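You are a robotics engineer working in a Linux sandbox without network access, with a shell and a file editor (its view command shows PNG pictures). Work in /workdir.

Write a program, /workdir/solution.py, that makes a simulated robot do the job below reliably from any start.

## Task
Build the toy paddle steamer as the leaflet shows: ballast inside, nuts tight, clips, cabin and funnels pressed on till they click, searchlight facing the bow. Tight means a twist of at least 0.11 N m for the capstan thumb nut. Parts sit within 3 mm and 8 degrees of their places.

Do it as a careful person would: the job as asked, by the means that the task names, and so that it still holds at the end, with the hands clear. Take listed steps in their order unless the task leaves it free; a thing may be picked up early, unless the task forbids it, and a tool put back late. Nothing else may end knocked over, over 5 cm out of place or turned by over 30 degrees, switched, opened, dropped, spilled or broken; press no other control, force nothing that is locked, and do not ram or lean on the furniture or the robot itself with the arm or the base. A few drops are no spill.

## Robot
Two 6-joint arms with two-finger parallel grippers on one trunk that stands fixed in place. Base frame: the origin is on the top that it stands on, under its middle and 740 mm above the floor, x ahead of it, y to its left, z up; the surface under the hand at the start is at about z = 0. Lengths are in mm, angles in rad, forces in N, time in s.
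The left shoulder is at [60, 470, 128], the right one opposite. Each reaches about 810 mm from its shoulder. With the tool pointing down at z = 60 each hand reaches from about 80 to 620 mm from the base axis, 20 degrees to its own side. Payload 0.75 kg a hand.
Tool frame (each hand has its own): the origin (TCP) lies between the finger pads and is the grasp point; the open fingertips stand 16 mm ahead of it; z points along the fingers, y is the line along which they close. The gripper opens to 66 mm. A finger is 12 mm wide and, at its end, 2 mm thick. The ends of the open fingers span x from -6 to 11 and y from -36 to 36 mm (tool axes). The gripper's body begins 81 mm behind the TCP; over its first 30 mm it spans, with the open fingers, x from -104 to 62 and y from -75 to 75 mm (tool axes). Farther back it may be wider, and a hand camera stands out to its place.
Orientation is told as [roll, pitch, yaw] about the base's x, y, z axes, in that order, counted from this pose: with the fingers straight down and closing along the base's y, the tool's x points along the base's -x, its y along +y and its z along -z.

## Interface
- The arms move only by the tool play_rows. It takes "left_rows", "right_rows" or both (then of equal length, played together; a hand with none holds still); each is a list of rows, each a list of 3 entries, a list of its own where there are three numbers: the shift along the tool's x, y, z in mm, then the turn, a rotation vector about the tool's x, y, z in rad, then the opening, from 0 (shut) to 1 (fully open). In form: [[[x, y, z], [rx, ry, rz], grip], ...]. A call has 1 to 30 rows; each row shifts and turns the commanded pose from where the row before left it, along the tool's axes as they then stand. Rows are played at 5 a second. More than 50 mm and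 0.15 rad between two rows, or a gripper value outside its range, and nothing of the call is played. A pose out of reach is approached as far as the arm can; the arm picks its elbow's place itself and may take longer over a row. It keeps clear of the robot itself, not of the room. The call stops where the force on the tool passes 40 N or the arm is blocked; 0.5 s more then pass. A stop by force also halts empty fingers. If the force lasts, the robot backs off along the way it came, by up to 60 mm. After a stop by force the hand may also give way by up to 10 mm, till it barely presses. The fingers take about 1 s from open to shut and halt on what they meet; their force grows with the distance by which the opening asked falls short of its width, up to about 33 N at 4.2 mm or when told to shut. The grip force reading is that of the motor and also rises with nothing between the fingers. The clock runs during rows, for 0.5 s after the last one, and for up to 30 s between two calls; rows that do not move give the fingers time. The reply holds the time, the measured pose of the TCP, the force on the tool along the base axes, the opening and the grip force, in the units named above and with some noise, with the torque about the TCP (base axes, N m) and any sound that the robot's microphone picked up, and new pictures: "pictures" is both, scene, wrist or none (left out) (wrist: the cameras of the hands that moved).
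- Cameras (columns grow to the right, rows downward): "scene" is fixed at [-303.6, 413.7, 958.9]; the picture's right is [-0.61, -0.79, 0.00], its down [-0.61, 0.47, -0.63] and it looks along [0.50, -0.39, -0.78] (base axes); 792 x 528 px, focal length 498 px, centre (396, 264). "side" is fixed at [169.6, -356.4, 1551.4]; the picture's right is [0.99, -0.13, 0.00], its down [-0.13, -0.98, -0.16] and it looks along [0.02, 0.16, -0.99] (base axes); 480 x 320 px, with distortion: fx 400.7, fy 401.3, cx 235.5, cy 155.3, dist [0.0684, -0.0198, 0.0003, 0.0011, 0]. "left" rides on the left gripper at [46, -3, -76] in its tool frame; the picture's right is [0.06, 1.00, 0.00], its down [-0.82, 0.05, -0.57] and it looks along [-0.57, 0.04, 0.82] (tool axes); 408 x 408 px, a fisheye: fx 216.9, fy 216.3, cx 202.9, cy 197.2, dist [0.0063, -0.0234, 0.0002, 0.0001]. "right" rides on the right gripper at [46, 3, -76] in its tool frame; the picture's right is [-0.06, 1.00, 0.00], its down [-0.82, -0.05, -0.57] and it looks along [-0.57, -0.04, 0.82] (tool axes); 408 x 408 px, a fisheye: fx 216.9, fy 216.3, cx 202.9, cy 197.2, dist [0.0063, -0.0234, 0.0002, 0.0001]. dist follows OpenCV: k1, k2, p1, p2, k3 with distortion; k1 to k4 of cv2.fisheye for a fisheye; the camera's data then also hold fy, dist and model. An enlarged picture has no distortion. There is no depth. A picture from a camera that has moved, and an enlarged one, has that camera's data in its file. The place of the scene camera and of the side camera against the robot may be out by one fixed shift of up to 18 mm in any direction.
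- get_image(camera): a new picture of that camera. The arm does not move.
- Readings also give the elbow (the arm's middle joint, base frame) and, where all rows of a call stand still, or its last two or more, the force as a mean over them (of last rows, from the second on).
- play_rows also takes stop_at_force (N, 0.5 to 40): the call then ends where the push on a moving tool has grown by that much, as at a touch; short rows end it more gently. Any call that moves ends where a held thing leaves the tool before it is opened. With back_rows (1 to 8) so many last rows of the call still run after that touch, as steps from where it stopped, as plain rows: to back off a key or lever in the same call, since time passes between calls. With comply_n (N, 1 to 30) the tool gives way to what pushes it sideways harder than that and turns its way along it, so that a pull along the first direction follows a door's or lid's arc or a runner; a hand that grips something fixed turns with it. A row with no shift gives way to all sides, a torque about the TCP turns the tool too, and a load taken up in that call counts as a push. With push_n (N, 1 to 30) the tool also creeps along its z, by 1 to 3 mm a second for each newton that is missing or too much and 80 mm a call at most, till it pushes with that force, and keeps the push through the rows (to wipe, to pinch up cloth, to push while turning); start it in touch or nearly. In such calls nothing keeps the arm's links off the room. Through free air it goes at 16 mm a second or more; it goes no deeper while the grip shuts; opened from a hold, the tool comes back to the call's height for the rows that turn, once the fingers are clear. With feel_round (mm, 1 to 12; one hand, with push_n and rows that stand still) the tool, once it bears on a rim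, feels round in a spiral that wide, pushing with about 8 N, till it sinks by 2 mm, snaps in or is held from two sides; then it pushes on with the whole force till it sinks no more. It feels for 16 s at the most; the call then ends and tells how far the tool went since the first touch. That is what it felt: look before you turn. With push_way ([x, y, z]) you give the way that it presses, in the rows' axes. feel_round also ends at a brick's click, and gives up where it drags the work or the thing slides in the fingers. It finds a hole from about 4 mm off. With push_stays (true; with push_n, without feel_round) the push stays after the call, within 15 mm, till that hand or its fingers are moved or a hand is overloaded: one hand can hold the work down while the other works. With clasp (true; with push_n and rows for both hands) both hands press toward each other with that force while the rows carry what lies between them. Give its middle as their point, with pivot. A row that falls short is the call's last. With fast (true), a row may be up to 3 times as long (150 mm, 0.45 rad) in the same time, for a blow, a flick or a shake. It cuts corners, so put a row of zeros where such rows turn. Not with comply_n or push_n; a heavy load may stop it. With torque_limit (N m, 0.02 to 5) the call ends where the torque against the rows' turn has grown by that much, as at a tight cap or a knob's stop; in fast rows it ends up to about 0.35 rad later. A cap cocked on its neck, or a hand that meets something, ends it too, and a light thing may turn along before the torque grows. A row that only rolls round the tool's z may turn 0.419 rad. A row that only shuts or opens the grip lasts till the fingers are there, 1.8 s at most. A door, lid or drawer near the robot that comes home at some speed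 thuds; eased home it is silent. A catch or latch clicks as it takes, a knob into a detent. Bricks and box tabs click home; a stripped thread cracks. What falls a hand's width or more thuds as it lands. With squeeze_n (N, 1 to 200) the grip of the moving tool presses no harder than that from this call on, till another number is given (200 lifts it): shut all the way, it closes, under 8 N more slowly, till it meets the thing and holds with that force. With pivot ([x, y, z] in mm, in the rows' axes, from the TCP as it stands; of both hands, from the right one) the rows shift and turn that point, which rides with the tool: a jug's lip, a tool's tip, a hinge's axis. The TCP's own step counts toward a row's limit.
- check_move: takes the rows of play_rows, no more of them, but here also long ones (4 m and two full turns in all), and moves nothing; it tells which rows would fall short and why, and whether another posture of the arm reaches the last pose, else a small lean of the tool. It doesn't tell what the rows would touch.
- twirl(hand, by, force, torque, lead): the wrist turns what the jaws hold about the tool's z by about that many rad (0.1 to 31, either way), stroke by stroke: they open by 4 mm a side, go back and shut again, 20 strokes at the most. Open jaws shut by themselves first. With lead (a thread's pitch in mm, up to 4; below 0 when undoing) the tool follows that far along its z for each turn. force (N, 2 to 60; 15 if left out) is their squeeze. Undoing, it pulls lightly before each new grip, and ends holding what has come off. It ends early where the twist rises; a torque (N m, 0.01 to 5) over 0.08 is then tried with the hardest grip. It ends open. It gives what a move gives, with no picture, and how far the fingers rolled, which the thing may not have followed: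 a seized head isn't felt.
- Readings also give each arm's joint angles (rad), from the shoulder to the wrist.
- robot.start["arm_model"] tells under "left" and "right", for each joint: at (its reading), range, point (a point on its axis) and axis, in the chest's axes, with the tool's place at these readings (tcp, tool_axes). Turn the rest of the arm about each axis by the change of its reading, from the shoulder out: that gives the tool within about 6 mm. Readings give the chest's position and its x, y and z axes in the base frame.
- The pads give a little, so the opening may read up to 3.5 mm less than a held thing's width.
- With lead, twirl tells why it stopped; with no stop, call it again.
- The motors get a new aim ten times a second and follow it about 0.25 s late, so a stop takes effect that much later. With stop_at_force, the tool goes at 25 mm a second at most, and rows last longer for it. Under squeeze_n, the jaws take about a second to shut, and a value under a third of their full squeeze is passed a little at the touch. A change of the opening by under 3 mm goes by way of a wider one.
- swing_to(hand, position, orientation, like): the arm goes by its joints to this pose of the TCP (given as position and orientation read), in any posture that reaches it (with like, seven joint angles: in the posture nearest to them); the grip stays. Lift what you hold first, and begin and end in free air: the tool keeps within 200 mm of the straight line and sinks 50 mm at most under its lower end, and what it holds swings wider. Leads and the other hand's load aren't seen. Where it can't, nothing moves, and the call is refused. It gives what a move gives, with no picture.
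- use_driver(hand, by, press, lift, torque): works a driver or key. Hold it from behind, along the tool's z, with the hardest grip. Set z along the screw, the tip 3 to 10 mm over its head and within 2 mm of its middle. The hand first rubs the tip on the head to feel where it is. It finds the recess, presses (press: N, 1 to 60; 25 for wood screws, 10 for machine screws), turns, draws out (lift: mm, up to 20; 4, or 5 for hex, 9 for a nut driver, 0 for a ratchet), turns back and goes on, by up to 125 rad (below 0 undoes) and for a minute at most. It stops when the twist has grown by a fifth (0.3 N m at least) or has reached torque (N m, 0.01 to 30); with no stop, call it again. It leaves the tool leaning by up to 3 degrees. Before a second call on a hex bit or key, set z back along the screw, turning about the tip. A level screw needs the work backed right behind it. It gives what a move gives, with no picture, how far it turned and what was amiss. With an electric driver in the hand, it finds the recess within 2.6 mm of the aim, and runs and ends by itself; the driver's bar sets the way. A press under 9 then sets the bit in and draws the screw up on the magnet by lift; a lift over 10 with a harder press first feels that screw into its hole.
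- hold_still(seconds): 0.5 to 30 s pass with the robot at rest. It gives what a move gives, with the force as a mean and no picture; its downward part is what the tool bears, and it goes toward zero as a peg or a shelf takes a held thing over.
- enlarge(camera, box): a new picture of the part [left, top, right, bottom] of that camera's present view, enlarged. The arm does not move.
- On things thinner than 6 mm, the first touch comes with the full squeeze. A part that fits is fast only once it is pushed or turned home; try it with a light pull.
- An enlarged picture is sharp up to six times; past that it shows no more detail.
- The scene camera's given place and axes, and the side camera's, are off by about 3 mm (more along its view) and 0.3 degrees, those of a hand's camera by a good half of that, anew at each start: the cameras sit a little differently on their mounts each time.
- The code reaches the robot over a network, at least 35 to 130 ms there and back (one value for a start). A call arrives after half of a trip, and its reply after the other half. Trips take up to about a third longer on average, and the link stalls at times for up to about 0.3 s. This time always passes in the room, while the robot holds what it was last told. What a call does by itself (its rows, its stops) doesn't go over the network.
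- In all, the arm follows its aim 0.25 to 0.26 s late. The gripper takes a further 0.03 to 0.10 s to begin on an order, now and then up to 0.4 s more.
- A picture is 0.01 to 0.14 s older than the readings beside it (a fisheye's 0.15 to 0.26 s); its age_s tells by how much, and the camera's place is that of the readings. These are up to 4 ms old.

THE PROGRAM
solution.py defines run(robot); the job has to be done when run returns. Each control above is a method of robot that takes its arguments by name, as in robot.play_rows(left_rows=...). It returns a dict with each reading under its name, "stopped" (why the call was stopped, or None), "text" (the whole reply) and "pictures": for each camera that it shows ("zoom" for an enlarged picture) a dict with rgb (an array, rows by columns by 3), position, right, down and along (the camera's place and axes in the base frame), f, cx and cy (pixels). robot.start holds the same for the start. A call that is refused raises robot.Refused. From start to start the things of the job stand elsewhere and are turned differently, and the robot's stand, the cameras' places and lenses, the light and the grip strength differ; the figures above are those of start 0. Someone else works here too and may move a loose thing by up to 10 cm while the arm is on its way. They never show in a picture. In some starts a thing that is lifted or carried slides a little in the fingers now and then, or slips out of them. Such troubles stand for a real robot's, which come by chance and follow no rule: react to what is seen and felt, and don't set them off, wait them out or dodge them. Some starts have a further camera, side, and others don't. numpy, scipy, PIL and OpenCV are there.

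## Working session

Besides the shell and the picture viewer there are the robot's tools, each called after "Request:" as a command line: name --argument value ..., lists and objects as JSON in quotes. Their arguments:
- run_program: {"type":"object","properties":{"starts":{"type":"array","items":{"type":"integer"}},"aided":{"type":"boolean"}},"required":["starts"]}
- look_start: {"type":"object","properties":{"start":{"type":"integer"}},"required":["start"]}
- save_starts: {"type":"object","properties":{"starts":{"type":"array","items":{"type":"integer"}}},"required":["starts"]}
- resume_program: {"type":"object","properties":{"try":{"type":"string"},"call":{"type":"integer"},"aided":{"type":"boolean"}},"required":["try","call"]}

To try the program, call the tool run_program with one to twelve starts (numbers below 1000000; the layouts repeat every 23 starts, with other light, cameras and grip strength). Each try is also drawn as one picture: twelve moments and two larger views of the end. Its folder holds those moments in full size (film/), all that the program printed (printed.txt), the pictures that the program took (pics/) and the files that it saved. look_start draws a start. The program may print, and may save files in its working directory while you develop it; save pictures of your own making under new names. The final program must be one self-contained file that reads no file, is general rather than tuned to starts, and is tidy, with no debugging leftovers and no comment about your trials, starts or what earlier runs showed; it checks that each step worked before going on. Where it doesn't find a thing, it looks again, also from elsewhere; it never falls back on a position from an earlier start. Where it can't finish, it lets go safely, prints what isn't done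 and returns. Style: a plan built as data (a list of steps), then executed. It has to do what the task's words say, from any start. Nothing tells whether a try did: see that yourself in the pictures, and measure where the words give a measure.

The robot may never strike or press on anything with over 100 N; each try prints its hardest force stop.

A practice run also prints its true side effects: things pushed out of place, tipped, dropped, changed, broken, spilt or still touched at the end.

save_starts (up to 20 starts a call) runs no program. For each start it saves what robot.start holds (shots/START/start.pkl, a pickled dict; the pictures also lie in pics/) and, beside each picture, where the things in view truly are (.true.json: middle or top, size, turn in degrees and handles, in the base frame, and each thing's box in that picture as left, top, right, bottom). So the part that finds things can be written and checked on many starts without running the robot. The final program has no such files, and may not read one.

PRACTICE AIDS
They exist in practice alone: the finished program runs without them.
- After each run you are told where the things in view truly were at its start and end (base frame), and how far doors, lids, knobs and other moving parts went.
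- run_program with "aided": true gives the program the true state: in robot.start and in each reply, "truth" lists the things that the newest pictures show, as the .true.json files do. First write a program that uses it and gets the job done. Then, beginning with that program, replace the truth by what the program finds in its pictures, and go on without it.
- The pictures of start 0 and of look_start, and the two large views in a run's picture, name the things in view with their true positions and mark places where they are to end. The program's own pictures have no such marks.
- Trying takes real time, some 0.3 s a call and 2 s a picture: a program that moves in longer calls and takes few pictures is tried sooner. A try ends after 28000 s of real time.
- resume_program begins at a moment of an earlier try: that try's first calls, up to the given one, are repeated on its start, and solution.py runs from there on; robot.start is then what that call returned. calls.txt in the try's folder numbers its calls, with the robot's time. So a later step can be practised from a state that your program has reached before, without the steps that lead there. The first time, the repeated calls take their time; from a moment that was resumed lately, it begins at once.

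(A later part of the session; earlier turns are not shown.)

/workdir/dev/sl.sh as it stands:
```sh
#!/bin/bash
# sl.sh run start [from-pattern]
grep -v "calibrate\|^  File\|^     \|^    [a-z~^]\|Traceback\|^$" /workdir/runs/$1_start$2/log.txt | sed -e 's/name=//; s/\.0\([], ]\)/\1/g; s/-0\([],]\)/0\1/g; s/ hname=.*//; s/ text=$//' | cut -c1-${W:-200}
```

```bash
cd /workdir; cat src/b_models.py; cat dev/logs.py dev/run11.py
```

```text
# ---------------------------------------------------------------- the kit (mm; z up from the foot, x to the bow)

def boat_outline(stern, shoulder, bow, half):
    a = np.linspace(-PI / 2, PI / 2, 21)
    return np.r_[np.c_[shoulder + (bow - shoulder) * np.cos(a), half * np.sin(a)], [[stern, half], [stern, -half]]]


def peg(colour, radius, low, high, x=0.0, y=0.0, n=24):
    return lathe(colour, [(radius, low), (radius, high), (0, high)], x, y, n=n)


def tube(colour, outer, inner, low, high, x=0.0, y=0.0, n=24):
    return lathe(colour, [(outer, low), (outer, high), (inner, high), (inner, low), (outer, low)], x, y, n=n)


def hull_mesh():
    outlines = boat_outline(-95.2, 79.5, 170, 55.1), boat_outline(-95.2, 78, 162, 52), rounded(134, 74, 4, 15.1)
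    top, keel, well = spoked(outlines, [15.0, 0.0])
    hull = Mesh(loft("blue", (top, 40), (well, 40)),
                *[decal("blue", rectangle(74.8, 15.6, -132.6, y), at(z=31.3)) for y in (-47, 47)],
                *[block("blue", 5.4, 13.6, 31.3, 42.6, -135.5 + x, y) for x in (-7.4, 7.4) for y in (-47, 47)],
                *[peg("steel", 2.9, 40, 57.6, x, n=12) for x in (-68.2, 98.3)],
                vague=[*[block("blue", 74.8, 15.6, 0, 31.3, -132.6, y) for y in (-47, 47)],
                       loft("blue", (keel, 0), (top, 32), (top, 40)), loft("blue", (well, 40), (well, 7), (well * 0, 7))])
    walls = [(-95, -52, -55, 55), (-52, 82, 37, 55), (-52, 82, -55, -37), (82, 125, -55, 55), (125, 150, -47, 47), (150, 170, -34, 34)]
    hull.boxes = np.r_[hull.boxes[:-2], [[(x0, y0, 0), (x1, y1, 40)] for x0, x1, y0, y1 in walls], [[(-52, -37, 0), (82, 37, 7)]]]
    return hull


def deck_mesh():
    outline = boat_outline(-127, 42.5, 127, 52.2)
    return Mesh(loft("tan", (outline, 4), (outline * 0, 4)), block("tan", 100, 46.5, 4, 15, -28.8),
                *[peg("tan", 5.5, 4, 15.8, -109, y) for y in (-35, 35)], tube("tan", 10, 6.6, 4, 21, 107),
                *[decal("any", circle(3.4, 16, x), at(z=4)) for x in (-107.2, 59.2)],
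                vague=[loft("tan", (outline * 0, 0), (outline, 0), (outline, 4))], rounding=0.4)


def windows(count, pitch, length, height, z, half_width, yaw):
    wall = at(yaw=yaw) @ pose((0, half_width, z), rot([-PI / 2, 0, 0]))
    return [decal("glass", rectangle(length, height, (k - (count - 1) / 2) * pitch), wall) for k in range(count)]


def cabin_mesh():
    return Mesh(block("white", 107.7, 54.7, 0, 34), block("white", 29.5, 29.5, 34, 42, -28),
                *[peg("white", 5.5, 34, 46, 36, y) for y in (-17, 17)],
                *[w for yaw in (0, PI) for w in windows(6, 16.85, 11.2, 13.5, 20.5, 27.35, yaw)], rounding=1.2)


def wheel_mesh():
    axle = pose((0, 0, 29), rot([-PI / 2, 0, 0]))
    rims = [lathe("red", [(22, y), (29, y), (29, y + 3), (22, y + 3), (22, y)], place=axle, n=32) for y in (-23, 20)]
    return Mesh(*rims, *[lathe(colour, [(0, -y), (r, -y), (r, y), (0, y)], place=axle)
                         for colour, r, y in (("red", 7, 37), ("steel", 4, 54))],
                vague=[lathe("red", [(0, -22), (27, -22), (27, 22), (0, 22)], place=axle)])


def crown_mesh():
    star = np.tile([1, 0.918, 0.88, 0.918], 8)[:, None] * circle(1, 32)
    return Mesh(loft("yellow", (circle(10.3, 32), 0), (circle(10.3, 32), 8.2), (12.8 * star, 13), (10.5 * star, 13),
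                     (circle(6.6, 32), 9), (circle(6.6, 32), 0), (circle(10.3, 32), 0)))


def searchlight_mesh():
    lamp = lathe(["yellow"] * 5 + ["lens"], [(0, -10.5), (4.6, -10.5), (8.6, -5.3), (8.6, 8.2), (9.6, 8.2), (9.6, 10.6), (0, 10.6)],
                 place=pose((0, 0, 21), rot([0, PI / 2, 0])))
    return Mesh(lathe("yellow", [(0, 0), (10.5, 0), (10.5, 13.4), (0, 13.4)]), lamp)


def tray_mesh(*holders):
    levels = [(302, 272, 8, 0), (302, 272, 8, 9), (292, 262, 4, 9), (292, 262, 4, 4)]
    tray = Mesh(loft("grey", *[(rounded(*size), z) for *size, z in levels], (rounded(0, 0, 0), 4)), *holders, rounding=1.5)
    rims = [[(x - a, y - b, 0), (x + a, y + b, 10)]
            for x, y, a, b in ((148, 0, 3, 136), (-148, 0, 3, 136), (0, 133, 151, 3), (0, -133, 151, 3))]
    tray.boxes = np.r_[tray.boxes[1:], rims, [[(-150, -135, 0), (150, 135, 4)]]]
    return tray


def leaflet_mesh():
    lean = pose(axes=rot([0, -60 * DEG, 0]))
    sheet = Mesh(decal("white", rectangle(305, 426, 152.5), lean))
    steps = np.linspace(0, 305, 13)[:, None] * lean[[0, 2], 0]
    sheet.boxes = np.array([[(x, -215, 0), (250, 215, z)] for x, z in zip(steps[:-1, 0], steps[1:, 1])])
    return sheet


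def finger_mesh(side):
    levels = [(-32, 26, 3, 34, -80), (-29, 30, 3, 26, -50), (-24, 28, 3, 25, -40), (-22, 21.5, 2, 23, -37),
              (-2, 10.3, -1, 2.5, 17), (4, 4, 0, 0, 17)]
    return Mesh(loft("black", *[(rectangle(x1 - x0, y1 - y0, (x0 + x1) / 2, side * (y0 + y1) / 2), z)
                                for x0, x1, y0, y1, z in levels]))


def fingertip_mesh(side):
    """The outline of a fingertip as the hand's camera sees it."""
    corners = np.array([(14.68, 21.76, -20), (8.94, -0.18, 16.74), (-1.2, -0.27, 16.74), (-14.21, 3.35, -20)])
    corners = corners[::side] * [1, side, 1]
    hub = np.tile(corners.mean(axis=0), (4, 1))
    tip = Mesh(loft("black", (corners[:, :2], corners[:, 2]), (hub[:, :2], hub[:, 2])))
    tip.sharp &= tip.source < 3
    return tip


TORUS = np.arange(13) * PI / 6 - PI / 2
SQUARE = [rectangle(36, 36), rectangle(30, 30)]
MESHES = {
    "hull": hull_mesh(),
    "deck": deck_mesh(),
    "cabin": cabin_mesh(),
    "paddle wheel": wheel_mesh(),
    "crown": crown_mesh(),
    "searchlight": searchlight_mesh(),
    "ballast": Mesh(block(["steel", "any", "steel"], 80, 30, 0, 16), rounding=1.5),
    "clip": Mesh(block("yellow", 28, 16, 12.4, 16), *[block("yellow", 3.2, 16, 0, 12.4, x) for x in (-12.4, 12.4)],
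                 rounding=0.6),
    "life ring": Mesh(lathe("orange or white", np.c_[10.2 + 3.8 * np.cos(TORUS), 3.8 + 3.8 * np.sin(TORUS)], n=32)),
    "nut": Mesh(lathe("black", [(0, 0), (8.7, 0), (8.7, 15), (12, 15), (12, 25), (6, 26.5), (0, 27)])),
    "funnel": Mesh(lathe(["black", "black", "red", "black", "black", "black", "black"],
                         [(0, 0), (9, 0), (9, 46), (9, 56), (9, 66), (5.8, 66), (5.8, 75), (0, 75)])),
    "wheelhouse": Mesh(loft("white", (SQUARE[0], 0), (SQUARE[0], 28), (SQUARE[1], 28), (SQUARE[1], 0), (SQUARE[0], 0)),
                       *[w for k in range(4) for w in windows(2, 15.5, 11, 11, 17, 18, k * PI / 2)], rounding=0.8),
    "roof": Mesh(block("red", 29, 29, 0, 6), block("red", 44, 44, 6, 11), peg("red", 7, 11, 21), rounding=1.2),
    "mast": Mesh(lathe("brown", [(0, 0), (6, 0), (6, 50), (4, 50), (4, 82), (2.5, 82), (2.5, 104), (0, 104)])),
    "basket": Mesh(lathe("green", [(4.5, 0), (13, 0), (13, 14), (11.2, 14), (11.2, 3.3), (4.5, 3.3), (4.5, 0)], n=32)),
    "pennant": Mesh(tube("red", 6, 3, 0, 17.6), prism("red", np.array([[-5.8, 2.4], [-5.8, 16.5], [-29, 9.7]]), -0.6, 0.6,
                                                       place=pose(axes=rot([PI / 2, 0, 0])))),
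    "hull tray": tray_mesh(*[block("grey", 40, 3, 4, 9, -62, y) for y in (60, 101)],
                           *[peg("grey", 2.5, 4, 12, -60, y, n=12) for y in (-18, -88)]),
    "fittings tray": tray_mesh(*[peg("grey", r, 4, z, x, y, n=16) for x, y, r, z in (
        (-35, 96, 8.5, 16), (-35, 32, 8.5, 16), (-35, -32, 7, 14), (-35, -96, 4, 14), (-105, -96, 2.5, 18),
        (-105, 96, 9, 11), (-105, 32, 9, 11), (35, -96, 10, 17))]),
    "leaflet": leaflet_mesh(),
}
POLE = Mesh(peg("black", 54, 0, 100, n=12), block("black", 170, 180, 630, 770, -115),
            lathe("black", [(28, 0), (28, 660), (0, 660)], place=pose((0, 0, 50), rot([0, -15 * DEG, 0])), n=12))
LINKS = [Mesh(peg("black", 115, -128, -100, n=12), peg("black", 85, -100, 50, n=12)), Mesh(block("black", 125, 125, -30, 330, -25)),
         Mesh(block("black", 95, 115, -30, 340)), Mesh(block("black", 190, 165, -230, -72, -18), block("black", 70, 140, -72, 20))]
FINGERS = finger_mesh(1), finger_mesh(-1)
FINGERTIPS = fingertip_mesh(1), fingertip_mesh(-1)
FINGER_LENGTH = 16.7
BOW_HOLE, CLIP_LINE = 59.2, -174.5   # along the deck
ROUND_HOLE = Mesh(tube("tan", 30, 3.55, 0, 4))
PEEPHOLE = Mesh(tube("tan", 30, 3.25, 0, 4))
STUD_TIP = Mesh(lathe("steel", [(2.9, -14), (2.9, -1.1), (1.85, 0), (0, 0)]))


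class Kind:
    """How a kind of thing is told and gripped.

    order is that of its symmetry about z (0 if round). The jaws close over its width, along its y turned by
    each of the yaws; they touch it at the height, that deep behind the fingertips.
    """

    def __init__(self, paint, order, width=0.0, height=0.0, deep=5.0, yaws=(0, 180), count=1, perch=0.0):
        self.paint, self.order, self.count, self.perch = paint, order, count, perch
        self.width, self.height, self.deep, self.yaws = width, height, deep, np.array(yaws) * DEG


ANY, SQUARELY = range(0, 360, 15), (0, 90, 180, 270)
KINDS = {
    "hull": Kind("blue", 1),
    "leaflet": Kind("white", 1),
    "hull tray": Kind("grey", 1),
    "fittings tray": Kind("grey", 1),
    "deck": Kind("tan", 1, 46.5, 10.5, 4.5),
    "cabin": Kind("white", 1, 54.7, 24, 8),
    "paddle wheel": Kind("red", 2, 46, 52, 8),
    "funnel": Kind("red", 0, 18, 50, 8, ANY, count=2),
    "wheelhouse": Kind("white", 4, 36, 21, 6, SQUARELY),
    "roof": Kind("red", 4, 44, 9, 4.5, SQUARELY),
    "ballast": Kind("steel", 2, 30, 11, 6),
    "mast": Kind("brown", 0, 12, 42, 7, ANY),
    "searchlight": Kind("yellow", 1, 21, 10, 5, SQUARELY),
    "clip": Kind("yellow", 2, 28, 11, 5, (90, 270), count=2),
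    "crown": Kind("yellow", 8, 25, 11, 6, range(0, 360, 45), count=2),
    "nut": Kind("black", 0, 24, 20, 7, ANY, count=2),
    "basket": Kind("green", 0, 26, 9, 5, ANY),
    "life ring": Kind("orange", 0, 28, 3.8, 3.8, ANY, count=2, perch=7.0),
    "pennant": Kind("red", 1, 12, 12, 5),
}
PARTS = [name for name, kind in KINDS.items() if kind.width]
import pickle,time,traceback,os,sys
np.set_printoptions(precision=2,suppress=True,linewidth=200)
STATE=dict(calls=0,t=0.0)
def say(*a):
    with open('log.txt','a') as f: print(*a,file=f)
class Counted:
    def __init__(s,robot): s._r=robot
    def __getattr__(s,k):
        v=getattr(s._r,k)
        if not callable(v) or k=='Refused': return v
        def call(**kw):
            STATE['calls']+=1;r=v(**kw);STATE['t']=r.get('time_s',STATE['t'])
            if r.get('stopped'): say('   STOPPED',k,r['stopped'][:150],[(x,r[x]) for x in r if x.endswith(('position','_force','angles')) and x[:5] in('left_','right') and 'grasp' not in x and (x[:4] in str(list(kw)) or x[:4] in str(kw.get('hand')))])
            extra=[l for l in r.get('text','').splitlines() if (k in('play_rows',) or l.startswith('heard')) and not l.startswith(('left_','right_','time_s','chest','left joints allow','right joints allow','stops so far','stopped in'))]
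            if extra: say('   TEXT',' / '.join(extra)[:300],k,STATE['calls'])
            return r
        return call
def log(tag,**kw):
    line=' '.join(f'{k}={(np.array(v).round(2).tolist() if isinstance(v,(np.ndarray,list,float,tuple)) else v)}'.replace(', ',',') for k,v in kw.items() if k not in('view','things','T','tool','held'))
    if 'things' in kw: kw['things']=[(t.name,t.T,t.score) for t in kw['things']]
    if 'view' in kw:
        v=kw['view'];kw['view']={k:x for k,x in v.__dict__.items() if k not in('rgb','cache','fingers','robot')}
        kw['view']['fingerT']=[T for _,T in getattr(v,'fingers',[])]
        kw['view']['jpg']=cv2.imencode('.jpg',v.rgb[...,::-1],[cv2.IMWRITE_JPEG_QUALITY,96,cv2.IMWRITE_JPEG_SAMPLING_FACTOR,cv2.IMWRITE_JPEG_SAMPLING_FACTOR_444])[1]
    STATE['n']=STATE.get('n',-1)+1
    say(f"#{STATE['n']} t{STATE['t']:.0f} c{STATE['calls']} {tag} {line}")
    with open('log.pkl','ab') as f: pickle.dump((tag,kw),f)
def save_state(job,k):
    d=dict(arms=[{x:v for x,v in a.__dict__.items() if x in('mount','told_mount','offsets','opening','wood','aim','edges','heading','told','width','force')} for a in job.arms],
      things=[(t.name,t.T,t.score,t.place,[l for l,x in job.fitted.items() if x is t]) for t in job.bench.things],bare=job.bench.bare,clutter=job.bench.clutter,walls=job.bench.walls,shift=job.scene_shift,calls=STATE['calls'],step=k,sprung=job.sprung())
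    pickle.dump(d,open(f'state{k}.pkl','wb'));say(f'== step {k} {PLAN[k].label if k<len(PLAN) else ""} call {STATE["calls"]} t {STATE["t"]:.0f} cpu {time.process_time():.0f}')
def load_state(robot,folder,k):
    import types
    d=pickle.load(open(f'{folder}/state{k}.pkl','rb'));job=Builder(types.SimpleNamespace(start=pickle.load(open(f'{folder}/start.pkl','rb'))));job.robot.robot=robot
    for a,x in zip(job.arms,d['arms']): a.__dict__.update(x)
    for n,T,s,p,l in d['things']:
        t=Thing(n,T,s);t.place=p;job.bench.things.append(t)
        for x in l: job.fitted[x]=t
    job.bench.bare,job.bench.clutter,job.scene_shift=d['bare'],d['clutter'],d['shift'];job.hull=job.fitted['hull'];job.bench.walls=d.get('walls',job.bench.walls);job.unheard=job.sprung()-d.get('sprung',0);STATE['calls']=d['calls']
    return job
def guarded(f):
    def run(robot):
        try: f(robot)
        except Exception as e:
            say(traceback.format_exc());print('FAILED',repr(e)[:150],traceback.extract_tb(e.__traceback__)[-1][1:3])
        print(f'cpu {time.process_time():.0f} mem',__import__('resource').getrusage(0).ru_maxrss//1024)
    return run
def trace(a):
    with open('trace.pkl','ab') as f: pickle.dump(dict(c=STATE['calls'],t=STATE['t'],side=a.side,told=a.told,aim=getattr(a,'aim',None),edges=np.array(getattr(a,'edges',0)),force=a.force,torque=a.reply.get(a.side+'_wrist_torque'),width=a.width,tool=a.tool,grasp=a.reply.get(a.side+'_grasp_force')),f)
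@guarded
def run(robot):
    pickle.dump(dict(robot.start),open('start.pkl','wb'));job=Builder(Counted(robot))
    job.survey()
    say([(t.name,t.T[:2,3].round().tolist(),round(t.score,2)) for t in job.bench.things],job.bench.wanted())
    for k,step in enumerate(PLAN):
        save_state(job,k);job.do(step)
    save_state(job,k+1);job.stand_clear();print('done; unheard',job.unheard,'snaps',job.robot.snaps,'pops',job.robot.pops)
```

```bash
cd /workdir; cat dev/lg.py; cat dev/h1.py; sed -n '/^class Fit/,/^def slide/p' src/c_vision.py
```

```text
exec(open('/workdir/dev/lib.py').read())
def entries(folder):
    out=[]
    with open(f'/workdir/runs/{folder}/log.pkl','rb') as f:
        while True:
            try: out.append(pickle.load(f))
            except (EOFError,pickle.UnpicklingError): return out
def view_of(kw):
    v=View.__new__(View);d=dict(kw['view']);v.rgb=cv2.imdecode(d.pop('jpg'),1)[...,::-1].copy();v.fingers=list(zip(FINGERS,d.pop('fingerT')));v.__dict__.update(d);v.cache={};return v
def picture(tag,kw,size=None,lines=True):
    v=view_of(kw);k=size/v.size[0]
    im=cv2.resize(v.rgb,None,fx=k,fy=k,interpolation=cv2.INTER_CUBIC if k>1 else cv2.INTER_AREA)
    if not lines: return im
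    bodies=[]
    if 'things' in kw: bodies=[(MESHES[n],T) for n,T,s in kw['things']]
    elif 'T' in kw: bodies=[(MESHES[kw.get('name','hull')],kw['T'])]
    held=[(MESHES[kw['hname']],kw['held'])] if 'held' in kw else []
    for b in bodies:
        try: draw(v,[b],v.fingers+held+[x for x in bodies if x is not b and x[0] not in (MESHES['hull tray'],MESHES['fittings tray'])],k,im,count=500)
        except Exception as e: pass
    for b in held: draw(v,[b],v.fingers,k,im,col=(255,0,255),count=500)
    if 'things' in kw and tag in('scene','inspect'):
        for n,T,s in kw['things']:
            u=v.project(T[:3,3])*k
            if np.all(np.abs(u)<5000): cv2.putText(im,f'{n} {s:.2f}',(int(u[0])+8,int(u[1])+18),0,.45,(255,255,0),1,cv2.LINE_AA)
    return im
if __name__=='__main__' and len(sys.argv)>2 and sys.argv[0].endswith('lg.py'):
    # lg.py folder n1 n2 ... | folder:n ...
    n=sum(a.isdigit() for a in sys.argv[1:]);ims=[];folder=None;cache={};lines=True;W=1600
    for a in sys.argv[1:]:
        if a=='raw': lines=False;continue
        if a.startswith('w='): W=int(a[2:]);continue
        if '_start' in a: folder=a;continue
        if folder not in cache: cache[folder]=entries(folder)
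        cols=min(n,{4:2 if W<1300 else 4,5:3,6:3,9:3}.get(n,4));a=max(i for i in range(int(a)+1) if 'view' in cache[folder][i][1]);tag,kw=cache[folder][a];im=picture(tag,kw,min(W//cols,1600 if tag=='scene' else 800),lines=lines)
        cv2.putText(im,f'{folder[:3]}/{folder[9:]} #{a} {tag}',(5,15),0,.5,(255,255,255),1,cv2.LINE_AA);ims.append(im)
    h,w=ims[0].shape[:2]
    ims=[cv2.resize(i,(w,h),interpolation=cv2.INTER_AREA) for i in ims];ims+=[ims[0]*0]*(-len(ims)%cols)
    cv2.imwrite('/workdir/pics/m.png',np.vstack([np.hstack(ims[i:i+cols]) for i in range(0,len(ims),cols)])[...,::-1])
def pic(path):
    d=json.load(open(path.replace('.png','.json')));d['rgb']=cv2.imread(path)[...,::-1].copy();return d
class Fake:
    def __init__(s,folder,n): s.f,s.n=folder,n
    def get_image(s,camera): return dict(pictures=dict(scene=pic(f'{s.f}/pics/{s.n:03d}_scene.png')))
    def enlarge(s,camera,box): s.n+=1;return dict(pictures=dict(zoom=pic(f'{s.f}/pics/{s.n:03d}_zoom.png')))
def restored(folder,state,shot=None):
    g=dict(globals());exec(open('/workdir/dev/logs.py').read(),g);folder='/workdir/runs/'+folder
    n=None if shot is None else sorted(int(os.path.basename(p)[:-10]) for p in glob.glob(folder+'/pics/*_scene.png'))[shot]
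    job=g['load_state'](Fake(folder,n),folder,state)
    if shot is None: return job
    job.park=lambda a:None
    for a in job.arms: a.told=job.parking(a)-a.offsets
    return job,job.scene_view()
import sys;sys.path.insert(0,'/workdir/dev')
from lg import *
import time
def worth(fit): return fit.support*fit.seen
def held_pose(view,name,tool,T,P):
    mesh,pads=MESHES[name],tool@at(3,0,FINGER_LENGTH-KINDS[name].deep)
    def fitted(start,spreads,reach,count=350):
        return Fit([view],alone(mesh),start,firmness_in(pads,start[:3,3],spreads),screens=view.fingers,reach=reach,count=count)
    tight=(0.7,0.4,0.5,0.7,1.0,1.5),(1.5,1,0.6,0.4)
    stay=fitted(T,*tight)
    def rating(fit):
        slid=inv(pads)@fit.T@inv(T)@pads
        return fit.support*min(fit.seen/max(stay.seen,1),1)**P['seen']*(1-P['paint']+P['paint']*paint_match(view,mesh,fit.T,view.fingers)[0])-P['mm']*norm(slid[:3,3])-P['deg']*norm(rotvec(slid))/DEG
    if stay.support>P['skip']: return stay
    starts=[pads@pose((x,0,z),rot([0,p*DEG,0]))@inv(pads)@T for x in (-4,0,4) for z in (-5,0,5) for p in (-9,0,9)]
    rough=max((fitted(s,(3,.5,3,1.5,6,3),(3,2,1,.6),200) for s in starts),key=lambda f:rating(f) if 0 else (lambda n:(setattr(f,'seen',n*350/200),rating(f))[1])(f.seen))
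    best=fitted(rough.T,(1.5,.4,1.5,1,3,1.5),tight[1])
    return best if rating(best)>rating(stay)+P['gain'] else stay
data=[]
for f in ['021_start0','021_start1','021_start2','021_start3','014_start0','014_start4','014_start5']:
    seen={}
    for i,(tag,kw) in enumerate(entries(f)):
        if tag=='held' and 'tool' in kw:
            if f=='021_start2' and 70<i<150: continue
            seen[kw['name']]=seen.get(kw['name'],0)+1
            if seen[kw['name']] in (1,2) : data.append((f,i,kw))
rng=np.random.default_rng(0)
P=dict(seen=1,paint=.5,mm=.008,deg=.003,skip=.95,gain=.03)
res={}
t0=time.time()
for f,i,kw in data[::int(sys.argv[1])]:
    v=view_of(kw);name=kw['name'];pads=kw['tool']@at(3,0,FINGER_LENGTH-KINDS[name].deep)
    for amp in (0,1):
        d=rng.uniform(-1,1,3)*[4,5,10]*amp
        T=pads@pose((d[0],0,d[1]),rot([0,d[2]*DEG,0]))@inv(pads)@kw['T']
        fit=held_pose(v,name,kw['tool'],T,P);g=gap(kw['T'],fit.T)
        res.setdefault(name,[[],[]])[amp].append(f"{norm(g[:2]):.1f}/{g[2]:.1f}/{norm(g[3:5])/DEG:.0f}")
for n,r in res.items(): print(n,'\n  0:',*r[0],'\n  1:',*r[1])
print(time.time()-t0,len(data))
e=entries('021_start2');kw=e[72][1];v=view_of(kw)
prior=kw['tool']@nudged(inv(kw['tool'])@kw['T'],np.zeros(6));ih=inv(kw['tool'])@kw['T'];m=np.array(kw['moved']);ih=pose(ih[:3,3]-m[:3],rot(-m[3:])@ih[:3,:3])
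fit=held_pose(v,'clip',kw['tool'],kw['tool']@ih,P);print(fit.support,fit.seen,gap(ih,inv(kw['tool'])@fit.T))
cv2.imwrite('/workdir/pics/m.png',draw(v,[(MESHES['clip'],fit.T)],v.fingers)[...,::-1])
class Fit:
    """A body's pose T from the edges in some views, with its information.

    support is the share of the outline that the pictures bear out; all_round weighs each of its sides alike.
    """

    def __init__(self, views, bodies, T, belief, prior=None, screens=(), reach=(3.0, 1.5, 0.8), count=350):
        prior = T if prior is None else prior
        self.support, self.all_round, self.seen, self.information = 0.0, 0.0, 0, np.zeros((6, 6))
        for width in reach:
            parts, sides = [], []
            for view in views:
                outline = Outline(view, [(mesh, T @ local) for mesh, local in bodies], screens, count)
                if len(outline.points) >= 8:
                    scale = view.scale(outline.points[np.argmin(norm(outline.points - view.T[:3, 3]))])
                    pixels = int(np.clip(np.ceil(width * scale), 3, 30))
                    parts.append((motion_rows(view, outline, T[:3, 3]), *outline.contrasts(view, pixels), pixels,
                                  np.hypot(0.35, 0.15 * scale), min(outline.spacing / 12, 1.0)))
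                    sides.append(outline.sides())
            if not parts:
                break
            step, away = np.zeros(6), gap(T, prior)
            for share in (0.5, 0.4, 0.3, 0.25, 0.2, 0.2):
                H, g, matches = np.zeros((6, 6)), np.zeros(6), []
                for J, offsets, strengths, pixels, noise, worth in parts:
                    aim, weight = pull(offsets, strengths, J @ step, max(share * pixels, 2 * noise))
                    matches.append(weight)
                    weight = weight * worth / noise ** 2
                    H += J.T @ (J * weight[:, None])
                    g += J.T @ (weight * aim)
                step = np.linalg.solve(H + belief, g + belief @ away)
            T = nudged(T, step)
            matches = np.concatenate(matches)
            self.support, self.seen, self.information = float(matches.mean() / 0.8), len(matches), H
            sides = np.concatenate(sides)
            shares = [matches[sides == side] for side in range(8)]
            self.all_round = float(np.mean([share.mean() for share in shares if len(share) > 0.02 * len(sides)]) / 0.8)
        self.T = T


def alone(mesh):
    return [(mesh, np.eye(4))]


def edge_maps(view):
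    """Edge strength in eight directions."""
    if "edges" not in view.cache:
        gx, gy = (cv2.Sobel(view.tones, cv2.CV_32F, *order) / 4 for order in ((1, 0), (0, 1)))
        xx, xy, yy = (np.sum(a * b, axis=2) for a, b in ((gx, gx), (gx, gy), (gy, gy)))
        view.cache["edges"] = maps = []
        for c, s in np.float32(circle(1, 16)[:8]):
            facing = np.maximum(c * c * xx + 2 * c * s * xy + s * s * yy, 0)
            maps.append(cv2.GaussianBlur(edge_weight(np.sqrt(facing)) * (facing / (xx + yy + 1e-9)) ** 3, (0, 0), 0.7))
    return view.cache["edges"]


def facing_spots(view, mesh, T, count):
    """Points on a body's faces that are turned to the camera, with their paints."""
    sight = unit(apply(inv(T), view.T[:3, 3]) - mesh.spots)
    chosen = np.flatnonzero(np.sum(sight * mesh.spot_normals, axis=1) > np.linspace(0, 7, len(sight)) % 1)[:count]
    return apply(T, mesh.spots[chosen]), mesh.spot_paint[chosen]


def in_sight(view, points, screens):
    seen = view.shows(view.project(points), 1)
    for mesh, T in screens:
        back = inv(T)
        seen[seen] = ~mesh.hides(apply(back, view.T[:3, 3]), apply(back, points[seen]))
    return seen


def paint_match(view, mesh, T, screens=()):
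    """How well the picture shows the body's paints, and which share of the body is in sight."""
    points, paints = facing_spots(view, mesh, T, 80)
    seen = in_sight(view, points, screens)
    if not seen.any():
        return 0.0, 0.0
    pixels, paints = view.project(points[seen]), paints[seen]
    total = sum(sample(view.paint(name), pixels[paints == name]).sum() for name in set(paints))
    return float(total / len(pixels)), float(seen.mean())


def spill(view, mesh, T, paint):
    """How much of the picture just outside the body has this paint too."""
    pixels = view.project(apply(T, mesh.points))
    ways = circle(1, 32)
    halo = pixels[np.argmax(pixels @ ways.T, axis=0)] + ways * 3 * view.scale(T[:3, 3])
    return float(sample(view.paint(paint), (halo + np.roll(halo, 1, axis=0)) / 2).mean())


def slide(view, mesh, poses, radius, peaks=1, rivals=1):
```

```bash
cd /workdir; python3 dev/st.py 023 9 11 12 14 15 16 17 18 | cut -c1-150 | head -70
```

```text
0 paddle wheel
    9 L0/0 |t3:0.4 (-0.2,-2.7,-10) S[0.77 0.7 3.5 1]
   11 L6/30 |t2:0.4 (0.8,2.0,-10) S[0.82 0.4 3.9 1]
   12 L0/0 |t3:0.4 (0.7,0.5,-10) S[0.81 0.9 3.9 2]
   14 L0/0 |t5:0.4 (-1.1,-1.7,-8) S[0.81 0.6 3.7 3]
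   15 L0/0 |t3:0.4 (-0.1,0.7,-10) S[0.84 0.5 3.6 1]
   16 L0/0 |t4:0.4 (-0.1,0.1,-10) S[0.78 1.1 3.5 1]
   17 L0/0 |t2:0.2 (-0.1,0.3,-11) S[0.81 0.5 3.5 2]
   18 L0/0 !Missing('the paddle wheel is not where it was L0/0 L0/0 |t4:0.5 (0.3,-1.4,-8) S[0.81 0.9 3.2 0]
1 ballast
    9 L2/0 |t2:0.4 (0.1,1.3,-4) S[0.95 1.0 1.6 3]
   11 R1/0 |t5:0.1 (0.4,0.3,-0) p4.4 p3.8 |t4:0.5 (0.6,0.0,-1) p3.3 p3.2 |t3:0.5 (-0.3,-0.1,0) p4.3 p4.1 |t0:0.3 (0.6,1.3,1) p4.7 p4.5 |t2:0.4 (0.8,-1
   12 L3/0 L1/0 |t4:0.3 (0.1,0.3,-3) S[0.97 0.7 3.5 7]
   14 R3/-20 |t6:0.6 (-0.5,0.3,-4) S[0.95 0.3 -0.5 2]
   15 L31/-30 |t6:0.6 (0.9,1.2,-2) S[0.96 0.9 -0.4 3]
   16 L29/-30 |t9:0.2 (0.2,-0.5,-2) S[0.97 0.8 0.8 2]
   17 L1/0 |t4:0.3 (1.6,0.9,-2) S[0.98 0.6 0.7 2]
   18 L1/0 |t5:0.3 (1.0,0.9,-2) S[0.96 0.3 1.1 3]
2 port clip
    9 L0/0 |t1:0.3 (-0.3,0.1,-7) SNAP p-2.4 S[0.97 0.5 0.8 1]
   11 L0/0 |t1:0.4 (-1.2,0.9,-10) SNAP p-0.3 S[0.97 0.4 1.6 4]
   12 L0/0 L0/0 L0/0 L1/0 |t7:0.2 (-1.3,0.5,-10) SNAP p0.0 S[0.96 0.4 2.1 5]
   14 L0/0 L0/0 |t3:0.5 (-0.6,1.1,-9) SNAP p-0.7 S[0.96 0.4 1.7 5]
   15 L0/0 |t4:0.3 (-1.1,1.2,-10) SNAP p-0.5 S[0.96 0.5 1.3 3]
   16 L0/0 |t9:0.9 (-0.6,-0.3,-8) SNAP p-0.4 S[0.98 0.5 1.5 2]
   17 L0/0 !Missing('the clip is not where it was') L0/0 |t7:0.5 (0.2,-0.1,-8) SNAP p0.1 S[0.97 0.4 1.8 4]
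   18 L0/0 |t3:0.2 (0.2,0.1,-9) SNAP p0.3 S[0.96 0.5 1.6 4]
3 starboard clip
    9 L0/0 |t2:0.1 (-1.0,0.9,-10) SNAP p0.0 S[0.92 0.8 1.6 3]
   11 R4/20 |t1:0.4 (-0.5,-0.3,-8) SNAP p-0.5 POP SNAP S[0.98 0.4 1.1 1]
   12 L0/0 L1/10 L1/10 L0/0 |t5:0.5 (-0.7,-0.9,-9) SNAP p-1.0 S[0.95 0.8 1.6 4]
   14 L0/0 |t5:0.6 (-1.3,0.2,-9) SNAP p-0.4 S[0.94 0.8 1.9 4]
   15 L0/0 |t2:0.1 (-0.8,0.5,-8) p0.8 SNAP p-0.3 S[0.96 0.8 2.0 4]
   16 L0/0 |t4:0.5 (-0.8,0.7,-11) SNAP p-0.3 S[0.95 0.9 1.6 5]
   17 L0/0 |t6:0.2 (1.3,0.5,-10) SNAP p-0.3 S[0.95 0.8 1.5 5]
   18 L0/0 |t4:0.4 (-1.8,1.9,-9) SNAP p-0.5 S[0.96 0.7 1.4 5]
4 deck
    9 L0/0 st5.1[-1.3,0.1] |t2:0.5 (0.9,0.5,-8) p3.3 p0.8 S[0.80 2.1 -0.6 2]
   11 L5/30 st3.1[-1.8,0.2] |t3:0.5 (0.3,-0.0,-6) p0.9 S[0.89 0.7 -0.7 1]
   12 L0/0 st5.5[-0.3,-0.0] |t9:0.5 (-1.4,-1.8,2) (-1.0,-2.3,1) (-1.6,-3.6,2) st4.8[-0.5,-0.1] |t2:0.4 (-0.5,-0.9,1) (-0.1,-0.8,-2) (0.2,-1.1,-4) st4.
   14 L4/20 L2/20 st2.5[-3.0,-1.4] st1.5[1.1,0.7] st1.5[-5.1,-0.4] st1.6[-3.0,7.7] st1.6[-1.1,-1.8] FB st3.0[-1.2,3.7] |t2:0.3 (-0.7,-0.5,-7) (0.4,-0.
   15 L0/0 st5.0[-0.6,-0.1] |t4:0.2 (2.7,1.5,-12) p3.2 p2.4 S[0.86 1.4 -0.1 1]
   16 L0/0 st4.9[-0.9,0.3] |t3:0.4 (0.1,-0.2,-8) p1.4 S[0.85 1.7 0.1 1]
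   17 L21/0 L25/0 st4.5[-1.0,-1.6] |t0:0.2 (1.2,0.1,-10) p2.1 S[0.90 0.8 -0.6 1]
   18 L1/10 st4.7[-1.2,-0.6] |t3:0.3 (-0.7,-0.1,-7) p2.3 S[0.83 2.0 -0.1 2]
5 port life ring
    9 L6/30 |t7:0.1 (0.2,-0.0,-8) p2.3 S[0.97 0.3 -2.8 5]
   11 R0/0 |t2:0.4 (1.1,0.8,3) (1.4,0.2,-0) (-2.0,-0.3,-2) |t9:1.3 (-1.4,-0.6,-11) S[0.98 0.5 0.5 2]
   12 L6/30 |t4:0.5 (-0.7,-0.8,-9) p3.0 S[1.02 0.3 -1.9 4]
   14 R1/10 |t9:1.5 (-2.0,0.7,-5) p6.7 p6.4 S[0.98 0.8 -0.8 3]
   15 L5/30 |t3:0.2 (-1.3,-0.9,-10) S[0.99 0.2 -2.4 6]
   16 L5/30 |t5:0.5 (-0.3,0.6,-8) p3.6 p3.4 S[0.99 0.1 -1.1 4]
   17 R3/20 |t3:0.4 (-0.3,-0.0,1) (-0.1,0.9,-3) (2.4,2.0,-5) p1.9 S[0.99 0.3 -0.2 5]
   18 R6/30 |t8:0.6 (-2.1,0.6,1) (-1.8,-0.1,-7) p5.2 p5.2 S[0.99 0.7 -0.5 5]
6 starboard life ring
    9 R5/30 |t2:0.4 (0.4,0.2,-6) p5.8 p5.5 S[1.00 0.8 0.3 2]
   11 R0/0 |t3:0.2 (1.1,-0.8,1) (-0.2,-0.1,-9) S[1.01 0.7 -0.2 2]
   12 R5/30 |t4:0.3 (-0.6,0.6,3) (-0.6,1.4,1) (0.9,0.4,-3) |t9:1.0 (-1.1,0.8,-0) (-0.3,0.1,-4) p3.5 p3.0 S[1.00 0.6 -0.4 3]
   14 R0/0 |t5:0.4 (-1.1,0.8,-10) S[0.99 0.1 -1.3 2]
   15 R6/30 |t3:0.5 (0.0,0.2,-6) p5.2 p5.2 S[0.99 0.5 -0.8 5]
   16 R3/20 |t4:0.4 (-0.6,0.0,-9) S[1.00 0.8 -0.0 2]
   17 R2/10 |t6:0.4 (0.2,-0.3,-5) p5.1 p3.8 S[0.99 0.2 -0.3 3]
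   18 R3/20 |t3:0.3 (-1.4,-0.1,-5) p3.2 p3.1 S[0.97 0.4 -0.1 3]
7 stern nut
    9 L0/0 |t6:0.1 (0.8,-0.4,-5) p6.6 T[0.24, 0.15, 0.17, 0.32] S[0.88 1.8 -4.1 14]
   11 L0/0 |t2:0.3 (1.9,0.3,1) (0.2,0.6,-4) (0.0,0.9,-6) p7.4 T[0.02, 0.08, 0.16, 0.18, 0.2] S[0.97 0.6 -0.5 3]
   12 L0/0 |t0:0.3 (-0.1,-0.7,-2) (-0.2,-0.6,-9) p5.0 T[0.1, 0.1, 0.18, 0.2, 0.25] S[0.91 0.6 -3.8 11]
   14 L0/0 |t1:0.2 (2.9,0.3,1) (4.5,0.1,0) (4.7,1.3,0) |t3:0.4 (1.1,-0.3,-0) (1.1,-0.4,-8) p5.9 T[0.07, 0.3, 0.35, 0.31] S[0.96 0.2 -1.1 5]
   15 L0/0 |t2:0.4 (-0.3,-0.2,-6) p7.7 T[0.05, 0.1, 0.2, 0.27, 0.3] S[0.98 0.2 -1.1 1]
   16 L0/0 !Missing('the nut is not where it was') L0/0 |t4:0.4 (-2.5,-1.0,-6) p8.1 T[0.25, 0.25, 0.1, 0.15, 0.36] S[0.96 0.6 -1.1 2]
```

```bash
cd /workdir; python3 dev/st.py 023 9 11 12 14 15 16 17 18 step=7,8,10,11,16,17,18,19 | cut -c1-230 | sed 's/S\[[^]]*\]//g'
```

```text
7 stern nut
    9 L0/0 |t6:0.1 (0.8,-0.4,-5) p6.6 T[0.24, 0.15, 0.17, 0.32] 
   11 L0/0 |t2:0.3 (1.9,0.3,1) (0.2,0.6,-4) (0.0,0.9,-6) p7.4 T[0.02, 0.08, 0.16, 0.18, 0.2] 
   12 L0/0 |t0:0.3 (-0.1,-0.7,-2) (-0.2,-0.6,-9) p5.0 T[0.1, 0.1, 0.18, 0.2, 0.25] 
   14 L0/0 |t1:0.2 (2.9,0.3,1) (4.5,0.1,0) (4.7,1.3,0) |t3:0.4 (1.1,-0.3,-0) (1.1,-0.4,-8) p5.9 T[0.07, 0.3, 0.35, 0.31] 
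   15 L0/0 |t2:0.4 (-0.3,-0.2,-6) p7.7 T[0.05, 0.1, 0.2, 0.27, 0.3] 
   16 L0/0 !Missing('the nut is not where it was') L0/0 |t4:0.4 (-2.5,-1.0,-6) p8.1 T[0.25, 0.25, 0.1, 0.15, 0.36] 
   17 L0/0 |t4:0.4 (-1.9,-1.0,-8) p5.6 T[0.05, 0.04, 0.2, 0.22, 0.28] 
   18 L0/0 |t5:0.3 (-0.7,0.0,-7) p7.0 T[0.32, 0.44, 0.39] 
8 bow nut
    9 L1/0 |t6:0.3 (-0.5,0.5,-1) (-0.6,0.4,-7) p6.5 T[0.11, 0.15, 0.21, 0.27, 0.17] 
   11 L8/0> R0/0 |t2:0.2 (1.0,-0.4,1) (2.8,-0.7,-0) (2.9,-0.7,0) |t6:0.4 (1.4,0.4,1) (4.2,1.1,1) (3.6,0.4,1) |t1:0.4 (-1.5,-0.4,-7) p6.5 T[0.3, 0.36, 0.38] 
   12 L0/0 |t1:0.3 (-0.1,0.3,-7) p6.2 T[0.37, 0.38, 0.39] 
   14 L8/0> R0/0 |t5:0.4 (1.9,0.5,0) (1.2,0.7,-7) p6.4 T[0.26, 0.3, 0.35] 
   15 L0/0 |t4:0.3 (-0.9,-0.1,-6) p9.4 T[0.06, 0.1, 0.16, 0.19, 0.27] 
   16 !Trouble('there is no clear way for the arm') L0/0 |t6:0.6 (0.9,-0.6,1) (0.2,-0.3,0) (-1.7,-0.8,-1) |t6:0.6 (1.6,-1.1,1) (1.6,-0.7,-0) (3.3,-1.7,1) |t0:0.4 (0.1,-0.3,-1) (0.7,0.0,-2) (0.2,0.2,-2) |t2:0.5 (1.0,-0.7,-0) (1.2,-
   17 L13/30> R0/0 |t9:1.5 (-0.9,0.9,-7) p7.0 T[0.36, 0.44, 0.4] 
   18 L8/0> R0/0 |t4:0.5 (2.2,-0.4,1) (3.9,-0.4,1) (5.5,0.7,1) |t4:0.3 (0.1,0.2,-0) (-0.8,0.5,-7) p6.5 T[0.01, 0.09, 0.18, 0.2, 0.18] 
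10 port funnel
    9 R2/-20 SNAP POP |t2:0.3 (-0.5,0.0,-7) p0.2 p0.0 p-2.5 p-10.6 |t7:0.3 (2.4,-0.5,1) (0.9,1.2,-7) p2.5 p1.8 p1.0 p-7.1 |t6:0.6 (-0.7,-0.7,1) (-1.4,0.0,-9) p2.1 p1.2 p0.8 p-6.2 |t3:0.2 (1.2,3.6,-11) p0.7 p0.6 p-0.5 SNAP p-13.5 S
   11 R0/0 |t6:0.5 SNAP (0.7,-0.1,-10) p1.4 
   12 R1/10 |t0:0.2 (-0.1,0.1,-0) (0.7,0.7,-4) (0.1,0.3,-4) |t1:0.2 (0.6,-1.6,-6) p1.6 POP p1.5 p1.2 p-1.0 |t5:0.1 (-0.4,1.1,-7) p0.3 p-0.1 p-0.6 p-1.1 FB |t6:0.6 (-4.0,1.9,7) (-6.2,1.8,5) (-6.3,1.4,5) FB |t9:2.0 (-3.2,1.9,1) (-5.
   14 R0/0 |t3:0.4 (0.0,0.3,-1) (-0.2,0.2,-8) SNAP, POP p0.7  SNAP again:cabin9>0
   15 R2/-20 |t6:0.2 (1.2,-1.0,-1) (0.4,-0.6,-3) (-3.8,-1.8,-7) SNAP, POP p0.3  SNAP again:cabin9>0
   16 R0/0 |t9:1.6 (0.3,0.9,-5) SNAP, POP p0.3  SNAP again:cabin9>0
   17 R0/0 |t2:0.2 (-0.1,0.5,-7) SNAP p1.4 
   18 R0/-10 |t7:0.6 (-0.0,-0.3,-7) SNAP, POP p0.6  SNAP again:cabin9>0
11 starboard funnel
    9 R1/10 |t9:1.0 (-1.0,0.2,-9) SNAP p2.3  
   11 R0/0 |t3:0.3 (0.5,1.0,-2) (0.1,0.7,-10) SNAP p0.1 
   14 R0/0 |t5:0.4 (1.3,0.5,-6) SNAP p0.1 
   15 R2/10 |t6:0.6 (0.8,1.2,-5) SNAP, POP p1.3   SNAP again:cabin9>0
   16 R0/0 |t4:0.2 (-0.2,-0.9,-6) SNAP, POP p0.0  SNAP again:cabin9>0
   17 R0/0 |t7:0.6 (-0.3,-0.7,-11) SNAP p0.3 
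   18 R0/0 |t5:0.3 (-0.2,-0.7,-10) SNAP p0.1 
16 mast
    9 R0/0 |t5:0.2 (0.7,0.1,-7) p3.0 p2.8 
   11 R0/0 R0/0 |t1:0.4 (-0.8,0.2,-10) p-0.0 
   14 R0/0 |t4:0.3 (-1.9,0.7,-10) p-0.3 
   15 R0/0 R0/0 |t1:0.1 (1.3,0.3,-2) (-0.1,0.4,-12) p-0.5 
   16 R0/0 R0/0 |t3:0.4 (-1.5,0.5,-9) p1.0 
   17 R0/0 R0/0 |t3:0.2 (0.4,0.0,-10) p0.7 
   18 R0/0 |t6:0.6 (-0.5,-0.0,-9) p-0.3 
17 searchlight
    9 L1/-10 L1/-10 |t8:0.6 (-1.1,-0.2,-6) p4.6 p4.0 
   11 R13/30> R0/0 |t5:0.4 (1.1,-0.1,-8) 
   14 R1/0 |t0:0.3 (-0.3,1.0,-4) (-0.5,0.9,-7) 
   15 R8/0> L0/0 |t7:0.5 (-0.5,-0.8,-5) p0.0 
   16 R8/30 !Missing('the searchlight is not where it was' R13/30 !Missing('the searchlight is not where it was' R18/30 !Missing('the searchlight is not where it was' R18/-30> L0/0 |t2:0.5 (0.0,-0.1,-9) 
   17 R4/-20 |t8:0.3 (0.3,0.2,1) (0.5,0.1,-7) p3.1 p2.9 
   18 R10/-20> L0/0 |t6:0.4 (-0.0,-1.4,-0) (-0.3,-1.8,-8) 
18 basket
    9 R0/0 |t3:0.5 (-1.0,0.6,-6) p0.7 
   11 R1/0 R0/0 |t0:0.4 (0.1,0.2,-11) p1.7 
   14 R0/0 |t2:0.4 (-0.6,0.2,-9) p1.2 
   15 R1/10 |t6:0.2 (-0.7,0.3,-8) p3.6 p3.7 
   16 R1/0 |t4:0.5 (-0.2,0.3,-6) p-0.1 
   17 R1/0 R0/0 |t3:0.2 (-1.7,-0.1,-12) p1.0 
   18 R0/0 |t3:0.3 (-0.5,-1.3,-11) p0.3 
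19 pennant
    9 R1/10 |t5:0.5 (-0.1,0.3,-13) p1.1 
   11 R0/0 |t4:0.5 (-0.1,-0.4,-8) p0.7 
   14 R0/0 |t9:0.6 (0.4,0.1,-9) p2.8 
   15 R0/0 |t9:1.8 (2.2,-0.0,-14) p2.3 
   16 R0/0 |t5:0.2 (0.7,-0.3,-8) p0.8 
   17 R0/0 |t4:0.2 (0.5,1.3,-10) p0.9 
   18 R1/10 |t3:0.3 (-3.2,-0.2,3) (-4.8,1.3,3) (-4.3,1.1,3) |t8:0.4 (-0.1,0.3,-11) p3.8 p4.9    !Trouble('the pennant does not sit') R0/0 !Missing('the pennant is not where it 
```

```bash
cd /workdir; W=170 dev/sl.sh 023 11 | sed -n '/== step 1 /,/== step 2 /p' | head -60
```

```text
== step 1 ballast call 117 t 214 cpu 22
#51 t214 c117 plan ballast cost=1.27 lean=0 yaw=180 side=right at=[426.38,-40.14,2.54] relay=None
#52 t222 c120 locate ballast score=0.92 moved=[1.68,-3.27,-1.17,-0.04,0.03,-0.01]
#53 t228 c124 close ballast score=0.92 moved=[0.21,-0.59,-0.27,0.04,0,0]
#54 t234 c128 grip ballast width=29.2 miss=[1,0.05,-3.35,0,0,0] shift=[0.29,-0.5,0.39,0,0,0]
#55 t244 c132 boat support=0.89 moved=[2.5,-1.33,0.17,0.01,0,0]
#56 t244 c133 held ballast support=[0.95,0.95] seen=319 moved=[-1.27,-0.61,-0.47,0,-0.01,0]
#57 t244 c133 mouth hull support=0.94 seen=134 moved=[0.05,0.88,0.25,-0.01,0,0]
#58 t247 c136 held ballast support=[0.95,0.95] seen=320 moved=[0.14,-0.03,-0.01,0,0,0]
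#59 t247 c136 mouth hull support=0.95 seen=82 moved=[0.58,-0.03,1.27,0,0,-0.01]
#60 t256 c142 trim tries=5 miss=[0,-0.09,0,0.2,0.39,-0.09] above=6.08
#61 t258 c144 dip ballast miss=[0.39,0.35,-0.02,-0.88,0.13,0.1]
#62 t260 c145 press newtons=2 left=4.39 force=[-3.12,-4.51,-2.14] heard=
#63 t266 c147 press newtons=4 left=3.82 force=[1.37,1.69,5.97] heard=
#64 t274 c152 boat support=0.92 moved=[0.35,0.6,0.35,0,0,0]
#65 t274 c153 held ballast support=[0.96,0.96] seen=320 moved=[-0.48,-0.11,1.32,-0.01,-0.03,-0.01]
#66 t274 c153 mouth hull support=0.96 seen=157 moved=[-0.19,0.3,0.39,-0.01,0.01,0]
#67 t277 c156 held ballast support=[0.95,0.95] seen=312 moved=[-0.65,-0.2,-0.51,0,-0.03,0]
#68 t277 c156 mouth hull support=0.97 seen=99 moved=[0.35,-0.03,0.94,0,0,-0.01]
#69 t284 c161 trim tries=4 miss=[-0.4,0.31,0,-1.7,0.37,0.03] above=5.0
#70 t286 c163 dip ballast miss=[0.62,0.04,-0.91,1.07,0.04,0.02]
#71 t288 c164 press newtons=2 left=3.29 force=[1.26,1.62,1.79] heard=
#72 t294 c166 press newtons=4 left=3.18 force=[0.27,0.48,3.73] heard=
#73 t301 c171 boat support=0.93 moved=[0.37,-0.04,0.18,0,0,0]
#74 t301 c172 held ballast support=[0.95,0.95] seen=319 moved=[1.12,0.02,-0.89,0,0.05,0.01]
#75 t301 c172 mouth hull support=0.97 seen=156 moved=[-0.35,-0.31,0.76,-0.01,0.01,0]
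#76 t306 c176 held ballast support=[0.96,0.96] seen=320 moved=[-0.03,0,0.05,0,0.01,0]
#77 t306 c176 mouth hull support=0.94 seen=101 moved=[-0.12,0,0.54,0,0.01,0]
#78 t312 c180 trim tries=3 miss=[-0.05,-0.48,0,-0.35,0.28,-0.18] above=9.13
#79 t315 c182 dip ballast miss=[-0.35,-0.09,0.08,-0.67,0.3,0.13]
#80 t318 c184 press newtons=2 left=4.34 force=[-0.78,-0.74,-0.66] heard=
#81 t323 c186 press newtons=4 left=4.08 force=[-1.44,-2.27,0.73] heard=
#82 t331 c191 boat support=0.92 moved=[0.14,0.03,0.05,0,0,0]
#83 t331 c192 held ballast support=[0.96,0.96] seen=320 moved=[-0.34,0,0.91,0,-0.03,-0.01]
#84 t331 c192 mouth hull support=0.96 seen=152 moved=[-0.21,-0.09,0.69,-0.01,0.01,0]
#85 t334 c195 held ballast support=[0.95,0.95] seen=320 moved=[-0.2,0.14,-1.26,0,0.01,0.01]
#86 t334 c195 mouth hull support=0.96 seen=93 moved=[0.23,-0.02,0.52,0,0,-0.01]
#87 t336 c196 trim tries=0 miss=[0.27,-0.2,0,0.66,0.42,0.12] above=5.71
#88 t338 c198 dip ballast miss=[0.63,1.32,0.57,-1.06,-0.12,-0.12]
#89 t342 c200 press newtons=2 left=4.71 force=[3.1,3.93,1.07] heard=
#90 t347 c202 press newtons=4 left=4.49 force=[1.89,3.35,6.32] heard=
#91 t355 c207 boat support=0.92 moved=[0.21,0.34,-0.03,0,0,0]
#92 t355 c208 held ballast support=[0.96,0.96] seen=318 moved=[0.42,-0.25,0.19,0,0.01,0]
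#93 t355 c208 mouth hull support=0.97 seen=151 moved=[-0.3,-0.08,0.69,-0.01,0.01,0]
#94 t357 c210 held ballast support=[0.94,0.94] seen=318 moved=[0.08,0.13,-0.51,0,-0.02,0]
#95 t357 c210 mouth hull support=0.98 seen=92 moved=[-0.01,-0.01,0.54,0,0,-0.01]
#96 t361 c213 trim tries=2 miss=[-0.38,-0.04,0,-1.55,0.18,-0.22] above=4.36
#97 t363 c215 dip ballast miss=[0.77,-1.93,1.07,1.5,-0.19,-0.12]
#98 t366 c217 press newtons=2 left=6.18 force=[-1.05,-1.61,-1.62] heard=
#99 t372 c219 press newtons=4 left=6.11 force=[-0.36,0.09,1.17] heard=
#100 t379 c224 boat support=0.92 moved=[-0.24,-0.07,0.09,0,0,0]
#101 t379 c225 held ballast support=[0.95,0.95] seen=319 moved=[-0.09,0.2,0.52,0,0,0]
#102 t379 c225 mouth hull support=0.97 seen=153 moved=[-0.34,-0.21,0.65,-0.01,0.01,0]
#103 t382 c227 held ballast support=[0.94,0.94] seen=318 moved=[-0.23,-0.23,-0.08,0,-0.01,0]
#104 t382 c227 mouth hull support=0.97 seen=91 moved=[0.28,-0.02,0.34,0,0,-0.01]
#105 t386 c230 trim tries=2 miss=[0.01,-0.33,0,-1.59,0.39,-0.29] above=5.7
#106 t388 c232 dip ballast miss=[2.33,-0.28,0.47,1.08,-0.16,0.24]
#107 t392 c234 press newtons=2 left=5.09 force=[-0.45,-0.9,0.51] heard=
#108 t397 c236 press newtons=4 left=4.88 force=[1.68,2.25,3.79] heard=
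#109 t405 c241 boat support=0.92 moved=[0.19,0.11,-0.3,0,0,0]
```

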